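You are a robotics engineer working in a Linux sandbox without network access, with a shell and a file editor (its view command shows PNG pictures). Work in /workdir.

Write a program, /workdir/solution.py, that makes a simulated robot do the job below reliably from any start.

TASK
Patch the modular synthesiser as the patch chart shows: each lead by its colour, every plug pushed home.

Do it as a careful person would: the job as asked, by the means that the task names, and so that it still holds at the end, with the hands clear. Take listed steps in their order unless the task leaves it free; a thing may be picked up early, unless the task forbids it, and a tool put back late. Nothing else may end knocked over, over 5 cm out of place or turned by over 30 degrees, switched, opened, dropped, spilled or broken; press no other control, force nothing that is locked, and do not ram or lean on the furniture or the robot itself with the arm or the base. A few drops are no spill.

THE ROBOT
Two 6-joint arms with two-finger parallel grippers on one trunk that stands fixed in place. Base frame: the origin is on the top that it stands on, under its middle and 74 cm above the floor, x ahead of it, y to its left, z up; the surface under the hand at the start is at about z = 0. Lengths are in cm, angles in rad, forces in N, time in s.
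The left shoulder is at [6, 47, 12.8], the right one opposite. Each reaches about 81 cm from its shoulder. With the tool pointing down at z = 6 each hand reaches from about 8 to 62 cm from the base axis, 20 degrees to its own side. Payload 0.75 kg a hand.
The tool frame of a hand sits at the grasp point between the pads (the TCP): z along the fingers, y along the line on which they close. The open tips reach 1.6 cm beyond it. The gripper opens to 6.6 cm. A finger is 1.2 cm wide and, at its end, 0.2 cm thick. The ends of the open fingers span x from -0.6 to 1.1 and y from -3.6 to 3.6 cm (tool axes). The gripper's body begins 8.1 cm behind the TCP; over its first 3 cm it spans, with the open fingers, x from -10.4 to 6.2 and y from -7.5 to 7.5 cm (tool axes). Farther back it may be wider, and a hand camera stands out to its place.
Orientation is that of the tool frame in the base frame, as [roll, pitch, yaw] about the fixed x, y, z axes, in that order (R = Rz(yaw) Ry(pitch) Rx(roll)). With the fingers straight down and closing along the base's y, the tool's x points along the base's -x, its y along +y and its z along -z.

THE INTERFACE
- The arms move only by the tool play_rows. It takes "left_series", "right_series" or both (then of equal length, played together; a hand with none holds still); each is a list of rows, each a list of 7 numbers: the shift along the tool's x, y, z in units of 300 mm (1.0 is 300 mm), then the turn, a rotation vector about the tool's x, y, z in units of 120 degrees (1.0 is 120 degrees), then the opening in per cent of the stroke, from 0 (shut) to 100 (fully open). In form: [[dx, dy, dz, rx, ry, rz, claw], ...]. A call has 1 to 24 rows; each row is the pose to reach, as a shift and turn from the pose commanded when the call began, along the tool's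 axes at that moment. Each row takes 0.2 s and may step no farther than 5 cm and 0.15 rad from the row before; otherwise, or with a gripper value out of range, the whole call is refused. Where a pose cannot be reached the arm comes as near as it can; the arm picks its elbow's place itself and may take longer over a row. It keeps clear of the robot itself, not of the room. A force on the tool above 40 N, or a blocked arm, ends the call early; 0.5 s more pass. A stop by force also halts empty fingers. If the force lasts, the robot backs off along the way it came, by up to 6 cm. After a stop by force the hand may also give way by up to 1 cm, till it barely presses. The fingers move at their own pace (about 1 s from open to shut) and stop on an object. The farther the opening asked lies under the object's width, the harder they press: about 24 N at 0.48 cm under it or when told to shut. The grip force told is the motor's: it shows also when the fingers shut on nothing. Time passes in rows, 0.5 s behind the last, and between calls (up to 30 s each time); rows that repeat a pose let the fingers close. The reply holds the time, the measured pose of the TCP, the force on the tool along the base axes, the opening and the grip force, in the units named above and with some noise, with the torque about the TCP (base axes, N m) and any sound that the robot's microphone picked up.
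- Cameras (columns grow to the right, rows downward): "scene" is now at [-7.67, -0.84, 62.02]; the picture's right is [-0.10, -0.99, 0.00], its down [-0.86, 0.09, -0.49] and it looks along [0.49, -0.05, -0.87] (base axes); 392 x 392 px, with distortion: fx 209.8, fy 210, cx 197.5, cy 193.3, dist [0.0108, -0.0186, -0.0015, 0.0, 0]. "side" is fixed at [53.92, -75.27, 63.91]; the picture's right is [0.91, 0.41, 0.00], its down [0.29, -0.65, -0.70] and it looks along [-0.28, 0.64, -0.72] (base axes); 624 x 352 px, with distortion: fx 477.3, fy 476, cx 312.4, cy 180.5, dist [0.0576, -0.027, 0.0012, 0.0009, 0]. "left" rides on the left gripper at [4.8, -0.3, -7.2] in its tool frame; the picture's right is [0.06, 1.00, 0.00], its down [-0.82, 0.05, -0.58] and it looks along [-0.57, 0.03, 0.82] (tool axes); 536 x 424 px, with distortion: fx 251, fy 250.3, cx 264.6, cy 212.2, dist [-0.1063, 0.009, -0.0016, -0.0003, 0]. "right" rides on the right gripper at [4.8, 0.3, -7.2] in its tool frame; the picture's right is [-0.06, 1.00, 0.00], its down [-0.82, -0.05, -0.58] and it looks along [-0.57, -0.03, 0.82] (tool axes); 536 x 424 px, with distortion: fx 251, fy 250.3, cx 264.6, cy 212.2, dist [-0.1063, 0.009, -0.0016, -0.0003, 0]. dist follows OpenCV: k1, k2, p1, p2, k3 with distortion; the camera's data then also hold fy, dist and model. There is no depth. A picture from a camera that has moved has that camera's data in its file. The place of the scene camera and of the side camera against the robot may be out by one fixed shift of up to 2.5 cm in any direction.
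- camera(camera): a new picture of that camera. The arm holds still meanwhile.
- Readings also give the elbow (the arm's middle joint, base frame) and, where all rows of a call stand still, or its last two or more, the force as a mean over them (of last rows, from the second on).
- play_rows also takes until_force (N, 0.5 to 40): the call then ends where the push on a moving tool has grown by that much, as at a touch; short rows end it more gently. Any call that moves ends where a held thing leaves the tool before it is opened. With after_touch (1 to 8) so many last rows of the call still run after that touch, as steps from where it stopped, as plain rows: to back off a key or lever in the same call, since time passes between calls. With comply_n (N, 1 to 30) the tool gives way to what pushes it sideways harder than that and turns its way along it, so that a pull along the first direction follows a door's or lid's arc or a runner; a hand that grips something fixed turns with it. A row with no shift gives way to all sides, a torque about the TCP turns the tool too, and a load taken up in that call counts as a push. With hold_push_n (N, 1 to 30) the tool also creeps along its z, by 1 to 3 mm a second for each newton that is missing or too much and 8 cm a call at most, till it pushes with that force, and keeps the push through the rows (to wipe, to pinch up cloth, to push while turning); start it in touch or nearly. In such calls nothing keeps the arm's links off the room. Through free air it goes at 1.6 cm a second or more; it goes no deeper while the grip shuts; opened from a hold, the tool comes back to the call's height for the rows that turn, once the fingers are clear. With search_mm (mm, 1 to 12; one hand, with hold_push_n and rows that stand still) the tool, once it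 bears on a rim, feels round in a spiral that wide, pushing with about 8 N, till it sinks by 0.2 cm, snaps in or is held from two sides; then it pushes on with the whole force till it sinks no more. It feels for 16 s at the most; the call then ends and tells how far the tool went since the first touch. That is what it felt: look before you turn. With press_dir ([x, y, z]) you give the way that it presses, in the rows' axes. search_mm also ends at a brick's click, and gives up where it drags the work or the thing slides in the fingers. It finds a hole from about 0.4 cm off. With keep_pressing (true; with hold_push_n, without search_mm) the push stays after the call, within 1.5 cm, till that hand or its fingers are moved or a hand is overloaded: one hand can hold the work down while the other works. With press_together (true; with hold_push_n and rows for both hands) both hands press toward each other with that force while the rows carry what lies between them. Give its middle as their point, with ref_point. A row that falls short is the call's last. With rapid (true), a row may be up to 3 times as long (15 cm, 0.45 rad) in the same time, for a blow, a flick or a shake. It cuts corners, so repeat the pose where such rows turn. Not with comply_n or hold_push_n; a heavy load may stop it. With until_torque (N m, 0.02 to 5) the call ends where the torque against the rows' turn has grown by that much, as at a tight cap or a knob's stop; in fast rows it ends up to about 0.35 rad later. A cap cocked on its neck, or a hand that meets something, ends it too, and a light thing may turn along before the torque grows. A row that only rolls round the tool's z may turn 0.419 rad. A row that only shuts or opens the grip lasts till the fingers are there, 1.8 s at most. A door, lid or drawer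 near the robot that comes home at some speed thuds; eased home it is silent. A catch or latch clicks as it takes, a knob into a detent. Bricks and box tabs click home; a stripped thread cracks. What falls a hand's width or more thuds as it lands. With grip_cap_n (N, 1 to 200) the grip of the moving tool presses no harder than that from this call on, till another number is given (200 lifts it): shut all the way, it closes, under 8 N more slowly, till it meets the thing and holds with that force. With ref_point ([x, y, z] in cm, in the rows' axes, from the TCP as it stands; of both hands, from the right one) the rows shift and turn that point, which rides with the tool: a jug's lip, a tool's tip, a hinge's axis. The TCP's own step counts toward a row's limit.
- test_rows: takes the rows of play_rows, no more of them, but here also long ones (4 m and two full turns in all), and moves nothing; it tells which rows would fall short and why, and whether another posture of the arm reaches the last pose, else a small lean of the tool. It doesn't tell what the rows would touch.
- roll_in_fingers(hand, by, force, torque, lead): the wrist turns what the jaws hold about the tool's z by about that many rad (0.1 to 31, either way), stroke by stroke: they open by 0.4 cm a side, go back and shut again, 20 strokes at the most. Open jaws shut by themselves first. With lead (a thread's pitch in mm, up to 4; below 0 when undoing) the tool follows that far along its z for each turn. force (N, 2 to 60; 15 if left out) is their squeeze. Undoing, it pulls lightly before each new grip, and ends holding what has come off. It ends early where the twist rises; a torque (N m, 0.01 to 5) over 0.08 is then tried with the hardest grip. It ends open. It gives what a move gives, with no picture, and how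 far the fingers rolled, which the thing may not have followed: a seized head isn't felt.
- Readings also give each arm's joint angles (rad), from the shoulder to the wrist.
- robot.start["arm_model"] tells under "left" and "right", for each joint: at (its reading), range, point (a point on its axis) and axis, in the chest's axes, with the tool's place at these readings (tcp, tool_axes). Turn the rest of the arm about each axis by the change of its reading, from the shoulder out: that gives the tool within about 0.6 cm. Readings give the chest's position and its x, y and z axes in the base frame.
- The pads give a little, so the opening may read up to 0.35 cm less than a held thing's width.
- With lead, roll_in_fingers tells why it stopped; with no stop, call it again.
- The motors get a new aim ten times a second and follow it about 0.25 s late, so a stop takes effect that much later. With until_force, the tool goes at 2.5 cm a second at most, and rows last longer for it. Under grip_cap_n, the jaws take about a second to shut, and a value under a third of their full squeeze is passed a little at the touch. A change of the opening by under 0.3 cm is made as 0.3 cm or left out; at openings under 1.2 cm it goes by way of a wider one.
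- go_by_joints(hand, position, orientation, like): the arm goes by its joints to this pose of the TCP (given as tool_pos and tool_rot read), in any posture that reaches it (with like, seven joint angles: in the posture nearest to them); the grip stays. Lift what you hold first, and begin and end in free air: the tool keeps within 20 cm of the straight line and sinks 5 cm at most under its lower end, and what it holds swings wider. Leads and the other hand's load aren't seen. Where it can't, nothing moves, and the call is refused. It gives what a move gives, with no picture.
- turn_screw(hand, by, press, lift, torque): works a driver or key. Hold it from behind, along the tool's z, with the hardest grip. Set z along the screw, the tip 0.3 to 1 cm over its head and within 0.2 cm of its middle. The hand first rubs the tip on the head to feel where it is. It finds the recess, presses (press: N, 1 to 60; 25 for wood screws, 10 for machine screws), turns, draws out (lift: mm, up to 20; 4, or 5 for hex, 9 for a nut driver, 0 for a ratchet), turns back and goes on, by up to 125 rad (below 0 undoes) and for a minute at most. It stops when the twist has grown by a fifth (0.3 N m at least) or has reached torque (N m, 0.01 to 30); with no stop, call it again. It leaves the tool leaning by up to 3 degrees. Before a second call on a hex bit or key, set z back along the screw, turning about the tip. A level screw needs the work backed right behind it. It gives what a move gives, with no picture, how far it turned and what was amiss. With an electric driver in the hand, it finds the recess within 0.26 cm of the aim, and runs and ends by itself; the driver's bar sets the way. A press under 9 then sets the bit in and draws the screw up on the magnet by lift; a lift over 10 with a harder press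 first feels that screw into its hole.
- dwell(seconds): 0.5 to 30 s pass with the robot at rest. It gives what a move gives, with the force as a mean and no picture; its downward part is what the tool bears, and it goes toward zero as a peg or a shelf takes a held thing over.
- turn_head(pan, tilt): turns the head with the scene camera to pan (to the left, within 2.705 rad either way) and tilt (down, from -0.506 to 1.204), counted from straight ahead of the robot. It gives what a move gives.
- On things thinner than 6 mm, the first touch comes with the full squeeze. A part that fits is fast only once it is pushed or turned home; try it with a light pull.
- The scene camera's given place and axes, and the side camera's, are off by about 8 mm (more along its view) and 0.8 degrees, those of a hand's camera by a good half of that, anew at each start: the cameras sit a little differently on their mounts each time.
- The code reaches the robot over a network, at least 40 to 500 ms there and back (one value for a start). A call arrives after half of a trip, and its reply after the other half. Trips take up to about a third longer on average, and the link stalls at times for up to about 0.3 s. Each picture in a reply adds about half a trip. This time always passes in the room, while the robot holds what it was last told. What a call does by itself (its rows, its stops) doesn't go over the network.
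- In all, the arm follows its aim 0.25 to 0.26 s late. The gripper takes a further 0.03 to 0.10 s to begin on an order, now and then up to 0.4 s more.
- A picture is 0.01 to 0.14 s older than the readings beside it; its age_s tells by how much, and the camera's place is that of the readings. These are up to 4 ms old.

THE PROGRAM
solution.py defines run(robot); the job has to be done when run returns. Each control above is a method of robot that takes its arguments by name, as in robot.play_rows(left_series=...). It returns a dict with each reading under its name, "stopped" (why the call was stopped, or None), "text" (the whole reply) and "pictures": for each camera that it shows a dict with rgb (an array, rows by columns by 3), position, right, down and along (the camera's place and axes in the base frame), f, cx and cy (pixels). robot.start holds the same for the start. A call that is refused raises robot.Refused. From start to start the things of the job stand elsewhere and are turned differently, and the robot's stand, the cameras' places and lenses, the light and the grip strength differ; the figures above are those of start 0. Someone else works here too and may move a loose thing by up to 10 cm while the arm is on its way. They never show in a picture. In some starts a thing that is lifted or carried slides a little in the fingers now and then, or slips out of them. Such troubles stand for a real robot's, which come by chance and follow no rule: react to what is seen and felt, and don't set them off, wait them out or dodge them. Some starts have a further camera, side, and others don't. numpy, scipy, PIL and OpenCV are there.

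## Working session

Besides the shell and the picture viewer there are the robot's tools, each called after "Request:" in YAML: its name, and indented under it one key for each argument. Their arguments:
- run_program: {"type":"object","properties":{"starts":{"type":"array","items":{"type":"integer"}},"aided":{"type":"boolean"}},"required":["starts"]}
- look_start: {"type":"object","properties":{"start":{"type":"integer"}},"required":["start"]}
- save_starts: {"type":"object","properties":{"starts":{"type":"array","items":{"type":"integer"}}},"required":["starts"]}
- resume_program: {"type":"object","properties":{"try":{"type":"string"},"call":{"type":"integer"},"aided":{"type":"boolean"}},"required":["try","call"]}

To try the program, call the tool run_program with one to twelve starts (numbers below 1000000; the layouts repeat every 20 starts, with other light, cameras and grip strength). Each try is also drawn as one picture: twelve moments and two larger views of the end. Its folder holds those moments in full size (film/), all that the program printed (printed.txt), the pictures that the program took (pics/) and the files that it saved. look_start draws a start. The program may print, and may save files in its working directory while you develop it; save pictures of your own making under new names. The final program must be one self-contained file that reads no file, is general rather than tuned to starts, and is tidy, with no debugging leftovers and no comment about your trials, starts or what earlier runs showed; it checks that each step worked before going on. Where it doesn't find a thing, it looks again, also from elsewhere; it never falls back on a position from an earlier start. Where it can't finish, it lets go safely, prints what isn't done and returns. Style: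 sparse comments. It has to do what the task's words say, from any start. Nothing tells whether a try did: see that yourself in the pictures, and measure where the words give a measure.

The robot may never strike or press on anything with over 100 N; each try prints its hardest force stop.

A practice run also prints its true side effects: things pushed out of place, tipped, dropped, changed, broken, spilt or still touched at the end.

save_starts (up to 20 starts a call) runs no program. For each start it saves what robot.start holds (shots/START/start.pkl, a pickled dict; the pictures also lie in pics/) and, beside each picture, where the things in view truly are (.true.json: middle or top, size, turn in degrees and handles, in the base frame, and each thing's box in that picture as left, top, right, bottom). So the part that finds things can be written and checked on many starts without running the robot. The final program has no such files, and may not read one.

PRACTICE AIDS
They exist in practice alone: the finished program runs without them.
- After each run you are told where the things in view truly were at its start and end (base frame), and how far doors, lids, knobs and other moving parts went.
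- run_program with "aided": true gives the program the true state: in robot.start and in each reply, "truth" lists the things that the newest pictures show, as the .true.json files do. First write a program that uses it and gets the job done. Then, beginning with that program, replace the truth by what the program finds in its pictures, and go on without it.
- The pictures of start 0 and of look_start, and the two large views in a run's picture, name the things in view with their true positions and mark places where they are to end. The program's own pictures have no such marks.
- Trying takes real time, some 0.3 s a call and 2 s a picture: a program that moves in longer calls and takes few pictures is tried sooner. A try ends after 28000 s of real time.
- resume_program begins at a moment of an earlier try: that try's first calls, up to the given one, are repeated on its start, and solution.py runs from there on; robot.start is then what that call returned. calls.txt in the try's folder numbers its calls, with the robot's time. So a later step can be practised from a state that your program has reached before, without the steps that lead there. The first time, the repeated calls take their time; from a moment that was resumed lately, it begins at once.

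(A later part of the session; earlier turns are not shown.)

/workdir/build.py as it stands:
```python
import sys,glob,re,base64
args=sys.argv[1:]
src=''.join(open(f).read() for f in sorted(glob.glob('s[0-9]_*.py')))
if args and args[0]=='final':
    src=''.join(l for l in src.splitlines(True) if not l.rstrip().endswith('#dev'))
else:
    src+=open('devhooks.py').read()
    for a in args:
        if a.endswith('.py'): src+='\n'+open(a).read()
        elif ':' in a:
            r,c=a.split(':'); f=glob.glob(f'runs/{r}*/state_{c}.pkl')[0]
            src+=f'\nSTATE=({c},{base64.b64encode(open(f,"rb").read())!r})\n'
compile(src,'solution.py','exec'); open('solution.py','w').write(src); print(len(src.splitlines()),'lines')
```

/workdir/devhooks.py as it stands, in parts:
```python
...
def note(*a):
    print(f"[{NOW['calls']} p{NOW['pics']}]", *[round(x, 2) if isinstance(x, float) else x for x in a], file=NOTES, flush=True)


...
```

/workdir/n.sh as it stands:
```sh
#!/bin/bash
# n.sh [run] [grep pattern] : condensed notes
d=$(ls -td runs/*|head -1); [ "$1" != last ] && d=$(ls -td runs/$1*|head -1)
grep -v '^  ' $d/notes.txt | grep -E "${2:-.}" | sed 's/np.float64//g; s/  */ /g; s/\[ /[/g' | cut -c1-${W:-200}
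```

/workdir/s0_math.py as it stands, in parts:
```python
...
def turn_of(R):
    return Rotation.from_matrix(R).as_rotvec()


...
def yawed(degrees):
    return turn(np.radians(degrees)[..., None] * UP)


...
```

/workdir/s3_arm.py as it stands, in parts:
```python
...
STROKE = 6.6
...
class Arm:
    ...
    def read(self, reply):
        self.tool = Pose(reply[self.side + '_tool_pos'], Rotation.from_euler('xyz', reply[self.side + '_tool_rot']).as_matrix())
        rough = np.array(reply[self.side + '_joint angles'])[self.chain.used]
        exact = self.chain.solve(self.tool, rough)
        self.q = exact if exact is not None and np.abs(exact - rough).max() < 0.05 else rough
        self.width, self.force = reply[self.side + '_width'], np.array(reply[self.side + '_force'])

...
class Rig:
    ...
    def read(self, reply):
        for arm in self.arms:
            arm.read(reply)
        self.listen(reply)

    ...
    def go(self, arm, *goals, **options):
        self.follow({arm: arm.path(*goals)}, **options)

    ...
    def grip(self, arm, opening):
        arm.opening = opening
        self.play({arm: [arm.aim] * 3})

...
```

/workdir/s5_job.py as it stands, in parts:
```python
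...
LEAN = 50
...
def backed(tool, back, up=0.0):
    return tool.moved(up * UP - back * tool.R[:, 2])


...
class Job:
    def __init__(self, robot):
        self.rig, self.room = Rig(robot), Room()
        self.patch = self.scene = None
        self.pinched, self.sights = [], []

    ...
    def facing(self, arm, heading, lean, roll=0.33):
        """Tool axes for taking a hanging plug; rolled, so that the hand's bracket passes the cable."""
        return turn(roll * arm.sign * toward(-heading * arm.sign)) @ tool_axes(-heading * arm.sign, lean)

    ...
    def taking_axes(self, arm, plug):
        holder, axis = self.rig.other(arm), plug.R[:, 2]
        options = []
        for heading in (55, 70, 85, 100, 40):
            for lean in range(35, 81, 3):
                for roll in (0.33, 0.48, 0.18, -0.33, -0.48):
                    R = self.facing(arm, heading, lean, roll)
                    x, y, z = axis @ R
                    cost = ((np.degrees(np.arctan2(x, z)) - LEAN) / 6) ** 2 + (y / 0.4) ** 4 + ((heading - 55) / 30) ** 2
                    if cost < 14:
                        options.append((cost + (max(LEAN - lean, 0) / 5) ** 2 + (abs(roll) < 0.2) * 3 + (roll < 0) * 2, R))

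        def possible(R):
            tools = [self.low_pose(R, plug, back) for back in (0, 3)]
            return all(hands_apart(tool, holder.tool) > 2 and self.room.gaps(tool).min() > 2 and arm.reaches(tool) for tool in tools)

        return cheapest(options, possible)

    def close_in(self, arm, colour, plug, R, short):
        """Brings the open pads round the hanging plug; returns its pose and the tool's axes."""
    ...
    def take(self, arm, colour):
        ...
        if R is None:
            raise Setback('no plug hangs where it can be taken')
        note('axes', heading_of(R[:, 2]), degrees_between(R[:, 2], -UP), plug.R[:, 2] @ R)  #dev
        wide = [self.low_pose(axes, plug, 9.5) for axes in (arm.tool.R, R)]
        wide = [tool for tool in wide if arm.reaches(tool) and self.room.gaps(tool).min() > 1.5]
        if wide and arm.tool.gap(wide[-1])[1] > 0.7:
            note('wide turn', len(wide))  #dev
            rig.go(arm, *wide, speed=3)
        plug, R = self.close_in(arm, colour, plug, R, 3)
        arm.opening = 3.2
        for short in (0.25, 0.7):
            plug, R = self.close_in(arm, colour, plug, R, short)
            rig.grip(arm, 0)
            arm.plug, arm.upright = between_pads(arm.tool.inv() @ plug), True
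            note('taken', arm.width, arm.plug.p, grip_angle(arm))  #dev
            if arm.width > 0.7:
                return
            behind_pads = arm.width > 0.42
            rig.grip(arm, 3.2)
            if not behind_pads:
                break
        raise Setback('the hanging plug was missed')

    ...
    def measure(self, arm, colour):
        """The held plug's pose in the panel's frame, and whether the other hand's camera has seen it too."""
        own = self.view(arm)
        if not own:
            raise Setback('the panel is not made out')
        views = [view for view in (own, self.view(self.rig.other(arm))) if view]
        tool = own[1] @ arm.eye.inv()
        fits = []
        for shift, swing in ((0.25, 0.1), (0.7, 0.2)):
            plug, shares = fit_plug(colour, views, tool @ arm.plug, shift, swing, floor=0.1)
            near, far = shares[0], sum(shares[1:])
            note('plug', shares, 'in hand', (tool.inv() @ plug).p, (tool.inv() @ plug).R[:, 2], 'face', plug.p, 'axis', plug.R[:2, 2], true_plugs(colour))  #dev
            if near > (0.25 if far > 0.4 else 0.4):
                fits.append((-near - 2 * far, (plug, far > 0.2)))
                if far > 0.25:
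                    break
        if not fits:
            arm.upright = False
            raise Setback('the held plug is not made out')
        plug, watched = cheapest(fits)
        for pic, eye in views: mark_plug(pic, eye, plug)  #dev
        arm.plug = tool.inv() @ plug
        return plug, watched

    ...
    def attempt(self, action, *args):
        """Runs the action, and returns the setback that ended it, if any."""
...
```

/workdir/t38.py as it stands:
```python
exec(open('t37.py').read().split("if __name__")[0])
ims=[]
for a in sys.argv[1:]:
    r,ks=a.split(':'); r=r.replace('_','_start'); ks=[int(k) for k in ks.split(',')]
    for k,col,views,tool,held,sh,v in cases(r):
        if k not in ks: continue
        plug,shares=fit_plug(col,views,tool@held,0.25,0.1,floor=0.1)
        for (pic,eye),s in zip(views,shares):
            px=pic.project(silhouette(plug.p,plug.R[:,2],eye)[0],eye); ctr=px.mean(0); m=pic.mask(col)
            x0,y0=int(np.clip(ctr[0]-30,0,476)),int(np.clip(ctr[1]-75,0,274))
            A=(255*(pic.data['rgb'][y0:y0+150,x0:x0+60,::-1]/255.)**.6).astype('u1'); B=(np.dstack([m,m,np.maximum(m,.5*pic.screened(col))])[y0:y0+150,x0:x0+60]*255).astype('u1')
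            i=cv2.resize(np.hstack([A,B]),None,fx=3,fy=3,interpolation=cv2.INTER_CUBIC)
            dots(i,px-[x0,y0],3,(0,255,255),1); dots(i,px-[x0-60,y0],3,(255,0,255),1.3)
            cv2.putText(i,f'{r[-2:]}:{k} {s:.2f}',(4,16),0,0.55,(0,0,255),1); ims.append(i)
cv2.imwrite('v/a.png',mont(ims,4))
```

View /workdir/v/a.png

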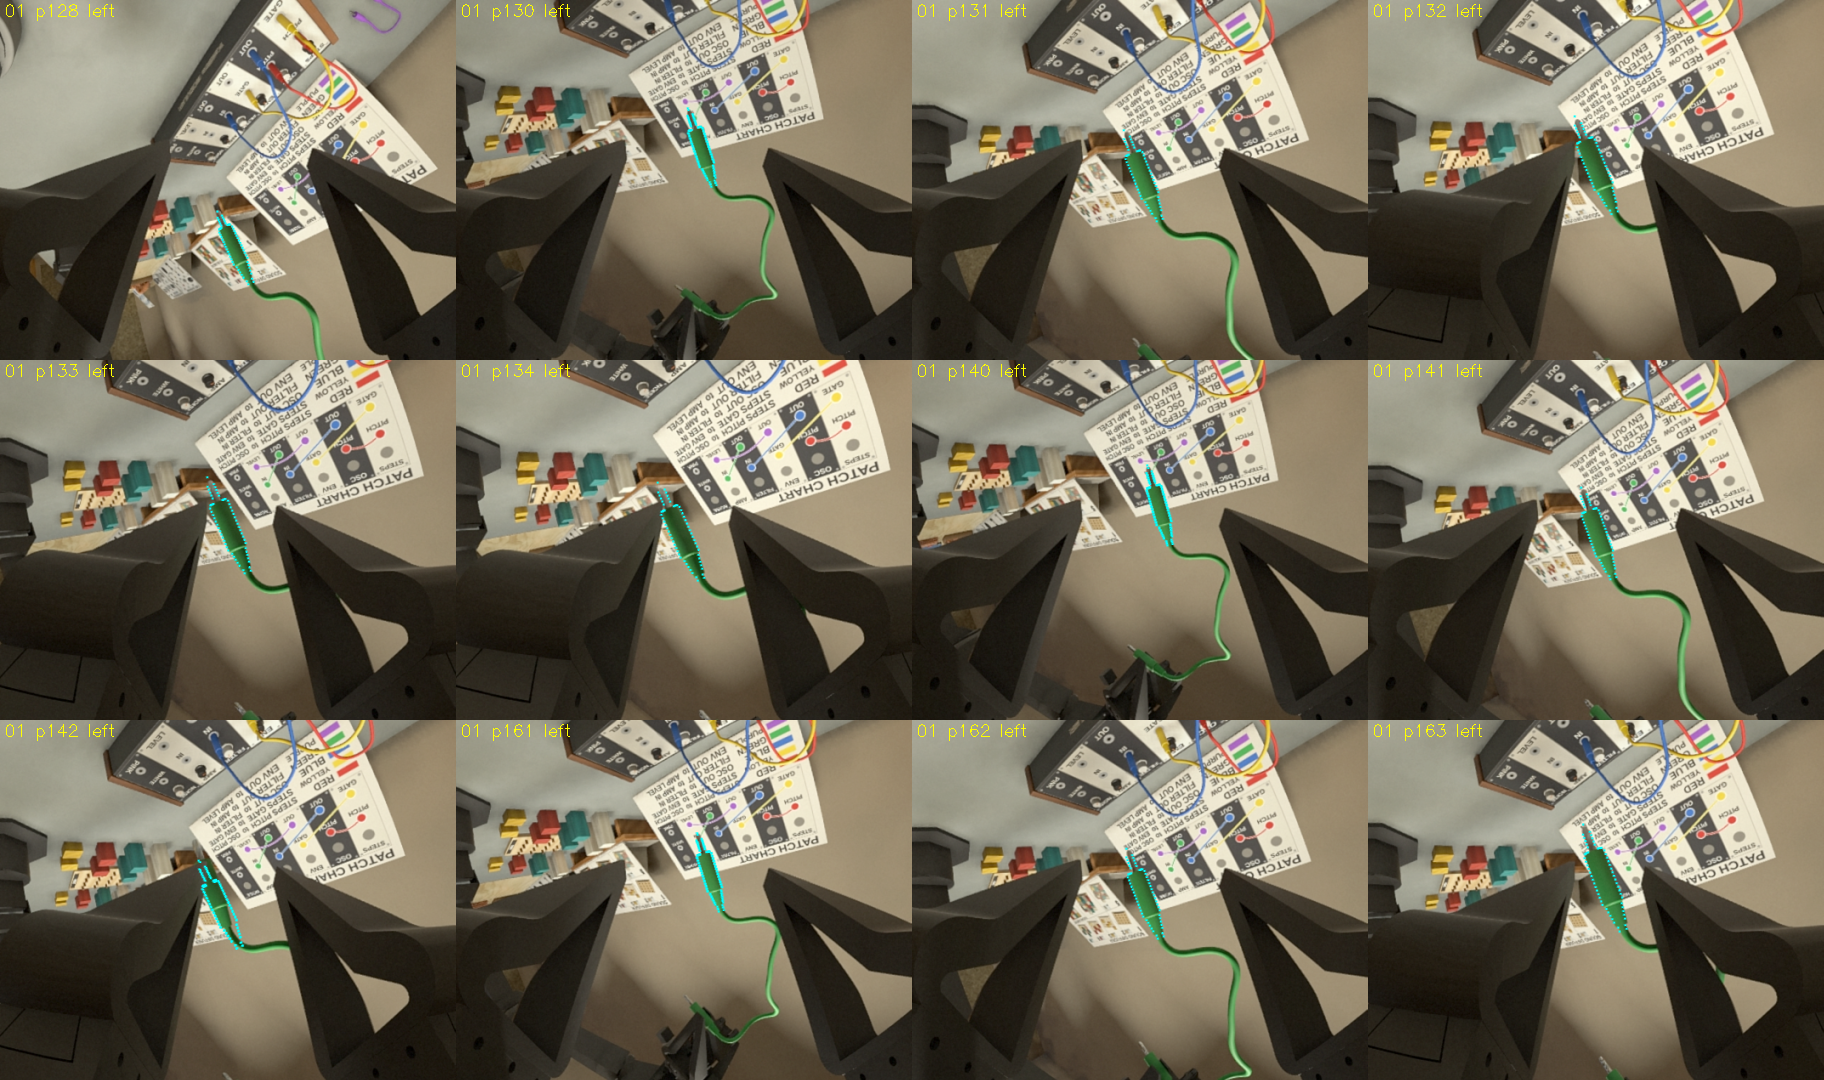

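```bash
cd /workdir && python3 t38.py 031_101:93,101,103,111; W=200 ./n.sh 031_start84 . | grep -B8 -A6 SETBACK | cut -c1-200;  W=200 ./n.sh 031_start87 . | grep -B32 -A2 SETBACK | grep -v panel | cut -c1-200
```

```text
[338 p104] proud blue (3, 0) -0.01 [0.96]
[338 p104] CHECKPOINT blue t 502.1
[338 p104] watch [10.25 -1.74 9.88] 42.21 55.0
[340 p104] CHECKPOINT over (1, 1) t 509.2
[341 p105] panel left 70 0.13 [31.96 -3.51 5.33]
[341 p105] panel left 186 0.39 [30.91 -5.54 5.48]
[341 p105] panel left 114 0.22 [29.24 -5.14 5.35]
[341 p105] panel left 80 0.16 [33.18 -6.14 5.55]
[341 p105] SETBACK the panel is not made out
[341 p105] CHECKPOINT blue t 509.2
[341 p105] watch [7.48 2.45 12.4 ] 57.21 35.0
[343 p105] CHECKPOINT over (1, 1) t 514.3
[344 p106] panel left 319 0.75 [31.25 -5.68 5.48]
[345 p107] panel right 206 0.8 [32.29 -2.48 5.44]
[345 p107] plug [(0.5247721664941003), (0.48)] in hand [1.83 0.04 1.84] [0.78 0.01 0.63] face [-10.15 -7.66 3.7 ] axis [0.09 -0.11] [([26.2, 7.4, 9.8], 8), ([32.2, -6.2, 6.1], 1)]
[281 p85] push [0.02 0.02 -1.57] [-3.1 -2.2 17.8] 0.83
[285 p86] proud blue (3, 0) 0.0 [0.86]
[285 p86] CHECKPOINT blue t 529.1
[285 p86] watch [10.19 -0.34 10.22] 38.25 55.0
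[288 p86] CHECKPOINT over (1, 1) t 540.0
[290 p88] plug [(0.5886221354762655), (0.8949260318399703)] in hand [1.11 -0.28 2.52] [0.69 -0.09 0.72] face [-7.74 -5.61 4.71] axis [0.09 0.11] [([31.2, -5.1, 6.1], 0), ([28.1, 6.4, 10.8], 9)]
[293 p88] lowered [-0.17 -0.08 -0.02]
[295 p90] plug [(0.5733626012173687), (0.8625782928604104)] in hand [1.1 -0.25 2.52] [0.68 -0.08 0.73] face [-7.71 -4.22 1.74] axis [-0.01 0. ] [([31.2, -5.1, 6.1], 0), ([29.5, 5.9, 7.9], 1)]
[295 p90] HOVER [-0.1 -0.11 0.34] 0.52 angle 43.22
[296 p90] push [-0.05 0.24 -0.01] [-1.8 7. 2.4] 0.8
[297 p90] push [0.13 -0.02 -0.11] [-0.8 1. 2.9] 0.77
[298 p90] push [0. -0.08 -0.26] [0.3 -0.7 2.8] 0.78
[299 p90] push [0. -0.09 -0.46] [-0.9 -0.1 6.8] 0.78
[300 p90] push [-0.03 -0.09 -0.76] [-0.5 1. 7.6] 0.78
[301 p90] push [-0.03 -0.1 -0.78] [-2. -0.5 10. ] 0.77
[302 p90] push [-0.08 -0.03 -1. ] [-1.3 1.3 11.3] 0.78
[303 p90] push [0. -0.08 -1.02] [-3.7 4.8 15.8] 0.78
[304 p90] stir [-0.01 -0.11 -1.08] [-4.2 3.1 16.4] 0.78
[305 p90] push [-0.01 -0.09 -1.09] [-2.5 0.9 17.2] 0.78
[306 p90] TEXT ['stopped in row 5 (left hand): the held thing left the tool; the commanded pose is now the measured one']
[310 p91] proud blue (1, 1) 0.41 [0.77]
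[311 p92] proud blue (1, 1) 0.34 [0.75 0.94]
[311 p92] SETBACK the plug is not home
[313 p92] CHECKPOINT blue t 579.6
[313 p92] watch [11. 2.8 13.18] 53.25 45.0
```

View /workdir/v/a.png

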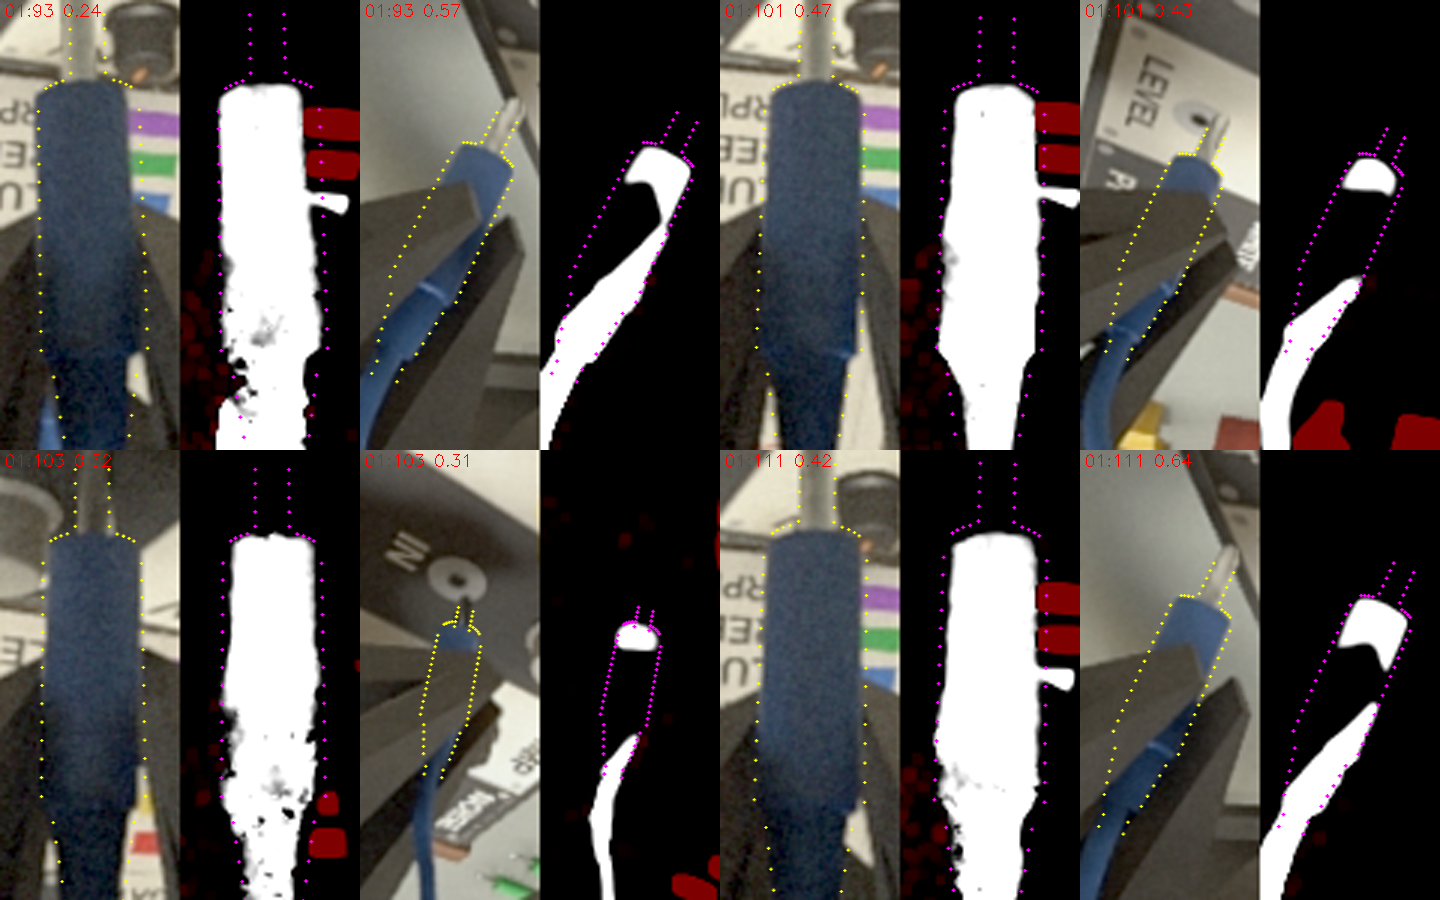

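```bash
cd /workdir && python3 - <<'EOF'
s=open('s5_job.py').read()
def rep(a,b):
    global s
    assert s.count(a)==1,a
    s=s.replace(a,b)
rep("""            if near > (0.25 if far > 0.4 else 0.4):
                fits.append((-near - 2 * far, (plug, far > 0.2)))
                if far > 0.25:
                    break
""","""            if near > 0.2 and near + far > 0.45:
                fits.append((-near - 2 * far, (plug, far > 0.2)))
            if near > 0.4 and far > 0.25:
                break
""")
rep("self.pinched, self.sights = [], []","self.pinched, self.missed, self.sights = [], [], []")
rep("""                    if cost < 14:
                        options.append((cost + (max(LEAN - lean, 0) / 5) ** 2 + (abs(roll) < 0.2) * 3 + (roll < 0) * 2, R))
""","""                    if cost < 14:
                        cost += 7 * sum(np.linalg.norm(turn_of(old.T @ R)) < 0.45 for old in self.missed)
                        options.append((cost + (max(LEAN - lean, 0) / 5) ** 2 + (abs(roll) < 0.2) * 3 + (roll < 0) * 2, R))
""")
rep("""        plug, R = self.close_in(arm, colour, plug, R, 3)
        arm.opening = 3.2
""","""        opening = STROKE if len(self.missed) % 2 else 3.2
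        self.missed.append(R)
        plug, R = self.close_in(arm, colour, plug, R, 3)
        arm.opening = opening
""")
rep("""            if arm.width > 0.7:
                return
            behind_pads = arm.width > 0.42
            rig.grip(arm, 3.2)
""","""            if arm.width > 0.7:
                return self.missed.clear()
            behind_pads = arm.width > 0.42
            rig.grip(arm, opening)
""")
open('s5_job.py','w').write(s)
EOF
cat > e8.py <<'EOF'
def resumed(job):
    job.missed = []
    rig = job.rig
    for k in range(6):
        note('ATTEMPT', k)
        if k == 0: job.missed = [-np.eye(3) * [1, 1, -1] @ yawed(77.)]
        if k == 2: job.missed = [job.facing(rig.left, 55, 50)] * 2
        if k == 3: job.missed = [job.facing(rig.left, 55, 50)]
        if k == 4: job.missed = [job.facing(rig.left, 55, 50), job.facing(rig.left, 85, 50)]
        if k == 5: job.missed = [job.facing(rig.left, 55, 50), job.facing(rig.left, 55, 50), job.facing(rig.left, 85, 50)]
        s = job.attempt(job.take, rig.left, 'green')
        print(k, s)
        rig.grip(rig.left, STROKE)
        rig.go(rig.left, backed(rig.left.tool, 5))
EOF
python3 build.py e8.py 031_start101:410
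```

```text
1759 lines
```

Request:
resume_program:
  try: "031_start101"
  call: 410
  aided: true

```text
start 101: the program ran to its end; ended at 732 s after 120 calls; force stops 0; side effects: synth green lead b is still touched; picture: runs/032_start101/film.png
truly, at the start (base frame, cm): red synth lead middle [40.8, 23.0, 0.2]; red plug middle [33.0, 21.4, 0.5], turned 115.0 degrees; red plug middle [34.6, 18.1, 0.5], turned 115.0 degrees; yellow synth lead middle [19.8, -18.8, 0.2]; yellow plug middle [12.2, -20.9, 0.5], turned 119.0 degrees; yellow plug middle [13.9, -24.1, 0.5], turned 119.0 degrees; blue synth lead middle [32.4, 20.8, 0.6]; blue plug middle [24.9, 22.9, 0.5], turned 86.0 degrees; blue plug middle [24.6, 19.3, 0.5], turned 86.0 degrees; green synth lead middle [47.2, -33.1, 0.2]; green plug middle [42.7, -29.3, 0.5], turned 73.0 degrees; green plug middle [41.6, -32.7, 0.5], turned 73.0 degrees; purple synth lead middle [57.2, 17.1, 0.2]; purple plug middle [49.4, 18.1, 0.5], turned 96.0 degrees; purple plug middle [49.7, 14.5, 0.5], turned 95.0 degrees; modular synthesiser middle [32.6, -3.9, 3.1], turned -102.0 degrees
truly, at the end (base frame, cm): red synth lead middle [38.3, 6.0, 11.9]; red plug middle [35.4, 8.5, 6.1], turned 91.0 degrees; red plug middle [34.3, 3.5, 6.1], turned 107.0 degrees; yellow synth lead middle [32.6, 4.9, 13.2]; yellow plug middle [33.3, -1.5, 6.1], turned -154.0 degrees; yellow plug middle [31.3, 9.4, 6.1], turned 22.0 degrees; blue synth lead middle [32.4, -1.3, 13.1]; blue plug middle [32.2, -6.4, 6.1], turned -146.0 degrees; blue plug middle [30.2, 4.4, 6.1], turned -26.0 degrees; green synth lead middle [21.4, 1.0, 34.4]; green plug middle [19.6, 1.4, 23.6], turned 5.0 degrees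; green plug middle [20.2, -5.1, 40.4], turned -170.0 degrees; purple synth lead middle [57.2, 17.1, 0.2]; purple plug middle [49.4, 18.1, 0.5], turned 96.0 degrees; purple plug middle [49.7, 14.5, 0.5], turned 95.0 degrees; modular synthesiser middle [32.6, -3.9, 3.1], turned -102.0 degrees
Setback: the hanging plug was missed.
0 the hanging plug was missed
1 None
2 None
3 None
4 None
5 None
<run_path>.Setback: the left hand cannot reach [17.3  5.6 28.6]
```

```bash
cd /workdir && W=170 ./n.sh 032_start101 'ATTEMPT|axes|take|SETBACK|wide|leaning|Setback'
```

```text
[410 p0] ATTEMPT 0
[422 p5] axes -36.45 47.12 [0.75 -0.4 0.52]
[422 p5] take 3.02 0.21 7.17
[424 p6] take 2.63 0.01 4.44
[426 p7] leaning back
[426 p7] take 1.59 0.11 4.38
[428 p8] take 1.59 0.01 2.95
[431 p9] taken 0.0 [0.16 -0. 2.52] 60.97
[432 p9] SETBACK the hanging plug was missed
[434 p9] ATTEMPT 1
[442 p13] axes -101.81 49.82 [0.82 0.18 0.55]
[442 p13] take 5.07 0.96 9.42
[444 p14] take 4.79 0.02 6.48
[446 p15] take 0.52 0.01 6.15
[448 p16] take 0.56 0.0 5.86
[451 p17] taken 0.83 [2.1 0. 2.49] 55.91
[453 p17] ATTEMPT 2
[461 p21] axes -101.81 49.82 [0.81 0.18 0.55]
[461 p21] take 5.1 0.96 9.7
[463 p22] take 5.0 0.02 6.26
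[465 p23] take 0.61 0.01 5.95
[467 p24] take 0.67 0.0 5.71
[470 p25] taken 0.82 [2.14 0. 2.6 ] 56.01
[472 p25] ATTEMPT 3
[480 p29] axes -101.81 49.82 [0.81 0.18 0.56]
[480 p29] take 5.25 0.96 9.97
[482 p30] take 4.99 0.02 6.19
[484 p31] leaning back
[484 p31] take 0.54 0.11 7.46
[486 p32] take 0.52 0.0 7.81
[489 p33] taken 0.82 [2.17 0. 2.02] 62.62
[491 p33] ATTEMPT 4
[499 p37] axes -101.81 49.82 [0.81 0.19 0.56]
[499 p37] take 5.44 0.96 9.91
[501 p38] take 4.81 0.03 6.06
[503 p39] take 0.58 0.02 5.82
[505 p40] take 0.71 0.01 5.59
[508 p41] taken 0.43 [1.99 0. 2.3 ] 55.38
[509 p41] take 0.58 0.01 6.1
[511 p42] take 0.38 0.0 6.18
[514 p43] taken 0.83 [1.37 0. 2.24] 56.24
[516 p43] ATTEMPT 5
[524 p47] axes -56.81 49.82 [0.74 0.43 0.51]
[524 p47] take 3.28 0.69 11.19
[526 p48] take 3.34 0.01 8.52
[529 p49] taken 0.78 [1.71 0. 2.22] 55.18
<run_path>.Setback: the left hand cannot reach [17.3 5.6 28.6]
```

```bash
cd /workdir && python3 - <<'EOF'
s=open('s5_job.py').read()
def rep(a,b):
    global s
    assert s.count(a)==1,a
    s=s.replace(a,b)
rep("        opening = STROKE if len(self.missed) % 2 else 3.2\n","")
rep("        arm.opening = opening\n","        arm.opening = 3.2\n")
rep("            rig.grip(arm, opening)\n","            rig.grip(arm, 3.2)\n")
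rep("""            if arm.width > 0.7:
                return self.missed.clear()
""","""            if arm.width > 0.7:
                self.missed.clear()
                return
""")
open('s5_job.py','w').write(s)
EOF
python3 build.py final; python3 -m pyflakes solution.py 2>&1 | head; awk 'length>125{print FILENAME":"FNR": "length}' solution.py | wc -l; awk 'length>125{print FNR": "$0}' solution.py; python3 - <<'EOF'
import re,collections
s=open('/workdir/solution.py').read()
c=collections.Counter(re.findall(r'[A-Za-z_]\w*',re.sub(r'""".*?"""|#.*','',s)))
print([n for n in re.findall(r'def (\w+)',s)+re.findall(r'^([A-Z_]+) =',s,re.M)+re.findall(r'self\.(\w+)',s) if c[n]<2])
EOF
grep -n '#' solution.py
```

```text
1577 lines
python3.13: No module named pyflakes
12
131:         return eye.R @ unit(np.r_[cv2.undistortPoints(np.reshape(px, (1, 1, 2)).astype(float), K, np.array(d['dist'], float))[0, 0], 1])
150:             self.masks[colour] = (np.clip((self.vivid - need) / 0.2 + 0.5, 0, 1) * np.clip((27 - off) / 10, 0, 1)).astype('f4')
290:             rows += Outline.line(on_chart([u - 2, side * 6.35, 0]), on_chart([u + 2, side * 6.35, 0]), [0, side, 0], 0.6, 0.4)
422:             J = np.stack([((pic.project(silhouette(*place(x + e), eye)[0], eye) - px) * n).sum(1) for e in np.eye(5) * 1e-4], 1)
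521:         self.tool = Pose(reply[self.side + '_tool_pos'], Rotation.from_euler('xyz', reply[self.side + '_tool_rot']).as_matrix())
883:             ends = [[backed(end, 4), backed(end, 4, OVER_CABLES - backed(end, 4).p[2])] if backed(end, 4).p[2] < OVER_CABLES else []
938:         alike = [other for other, _ in self.lying_plugs(pic, colour, middle_of(plug)[2]) if other.R[:, 2] @ plug.R[:, 2] > 0.9]
1048:                 rig.go(arm, *[Pose([14, y * arm.sign, z], tool_axes(-80 * arm.sign, 15)) for y, z in ((4, 20), (13, 4))], speed=2)
1130:             return all(hands_apart(tool, holder.tool) > 2 and self.room.gaps(tool).min() > 2 and arm.reaches(tool) for tool in tools)
1150:             if not look and (self.low_pose(R, plug, short).p - goal.p) @ R[:, 2] > 0.45 and arm.reaches(self.low_pose(leaning, plug, short)):
1210:             guesses.insert(0, (arm.panel, min(0.15 + 0.05 * shift + angle, 1.0), min(0.012 + 0.05 * angle + 0.001 * shift, 0.04)))
1328:                             tight = max(3 - min(hand_distance(tool.moved(-down * UP), cables) for down in (0, 2.5 * arm.holds)), 0)
['__matmul__', 'blend']
85:# ---------------------------------------------------------------- pictures
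88:# How vivid a dark and a bright pixel must be to count as the colour.
184:# ---------------------------------------------------------------- rigid things, by their edges
341:# ---------------------------------------------------------------- plugs, by their silhouettes
342:# A plug's pose has its origin on the body's front face and its z toward the tip.
445:# ---------------------------------------------------------------- arms
686:# ---------------------------------------------------------------- where things stand
789:# ---------------------------------------------------------------- the job
828:    # ------------------------------------------------------------ getting to know the place
875:    # ------------------------------------------------------------ moving about
914:    # ------------------------------------------------------------ picking a lead up
1052:    # ------------------------------------------------------------ from hand to hand
1148:            # A plug that gives way is being pushed along by its cable: lean the hand back from it.
1202:    # ------------------------------------------------------------ seeing the panel
1288:    # ------------------------------------------------------------ plugging in
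1500:    # ------------------------------------------------------------ the whole job
```

```bash
cd /workdir && ls && cat build.py && wc -l s*.py solution.py && grep -n "blend" s*.py
```

```text
build.py
colours.pkl
colstat.py
crop.py
dev.py
dev2.py
devhooks.py
e1.py
e2.py
e3.py
e4.py
e5.py
e6.py
e7.py
e8.py
exp.py
fitpanel.py
hv.py
ins.py
kin.py
lib0.py
ly.py
mont.py
multi.py
n.sh
o1.txt
o2.txt
old
panel.py
pics
proud_cases.pkl
runs
s0_math.py
s1_vision.py
s2_plug.py
s3_arm.py
s4_room.py
s5_job.py
shots
show.py
sl.py
solution.py
start0
t1.py
t10.py
t11.py
t12.py
t13.py
t14.py
t15.py
t16.py
t17.py
t18.py
t19.py
t2.py
t20.py
t21.py
t22.py
t23.py
t24.py
t25.py
t26.py
t27.py
t28.py
t29.py
t3.py
t30.py
t31.py
t32.py
t33.py
t34.py
t35.py
t36.py
t37.py
t38.py
t39.py
t4.py
t5.py
t6.py
t7.py
t8.py
t9.py
tk.py
tpanel.py
v
import sys,glob,re,base64
args=sys.argv[1:]
src=''.join(open(f).read() for f in sorted(glob.glob('s[0-9]_*.py')))
if args and args[0]=='final':
    src=''.join(l for l in src.splitlines(True) if not l.rstrip().endswith('#dev'))
else:
    src+=open('devhooks.py').read()
    for a in args:
        if a.endswith('.py'): src+='\n'+open(a).read()
        elif ':' in a:
            r,c=a.split(':'); f=glob.glob(f'runs/{r}*/state_{c}.pkl')[0]
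            src+=f'\nSTATE=({c},{base64.b64encode(open(f,"rb").read())!r})\n'
compile(src,'solution.py','exec'); open('solution.py','w').write(src); print(len(src.splitlines()),'lines')
    84 s0_math.py
   254 s1_vision.py
   104 s2_plug.py
   244 s3_arm.py
   106 s4_room.py
   826 s5_job.py
    15 show.py
    26 sl.py
  1577 solution.py
  1577 solution.py
  4813 total
s0_math.py:78:    def blend(self, other, k):
solution.py:78:    def blend(self, other, k):
```

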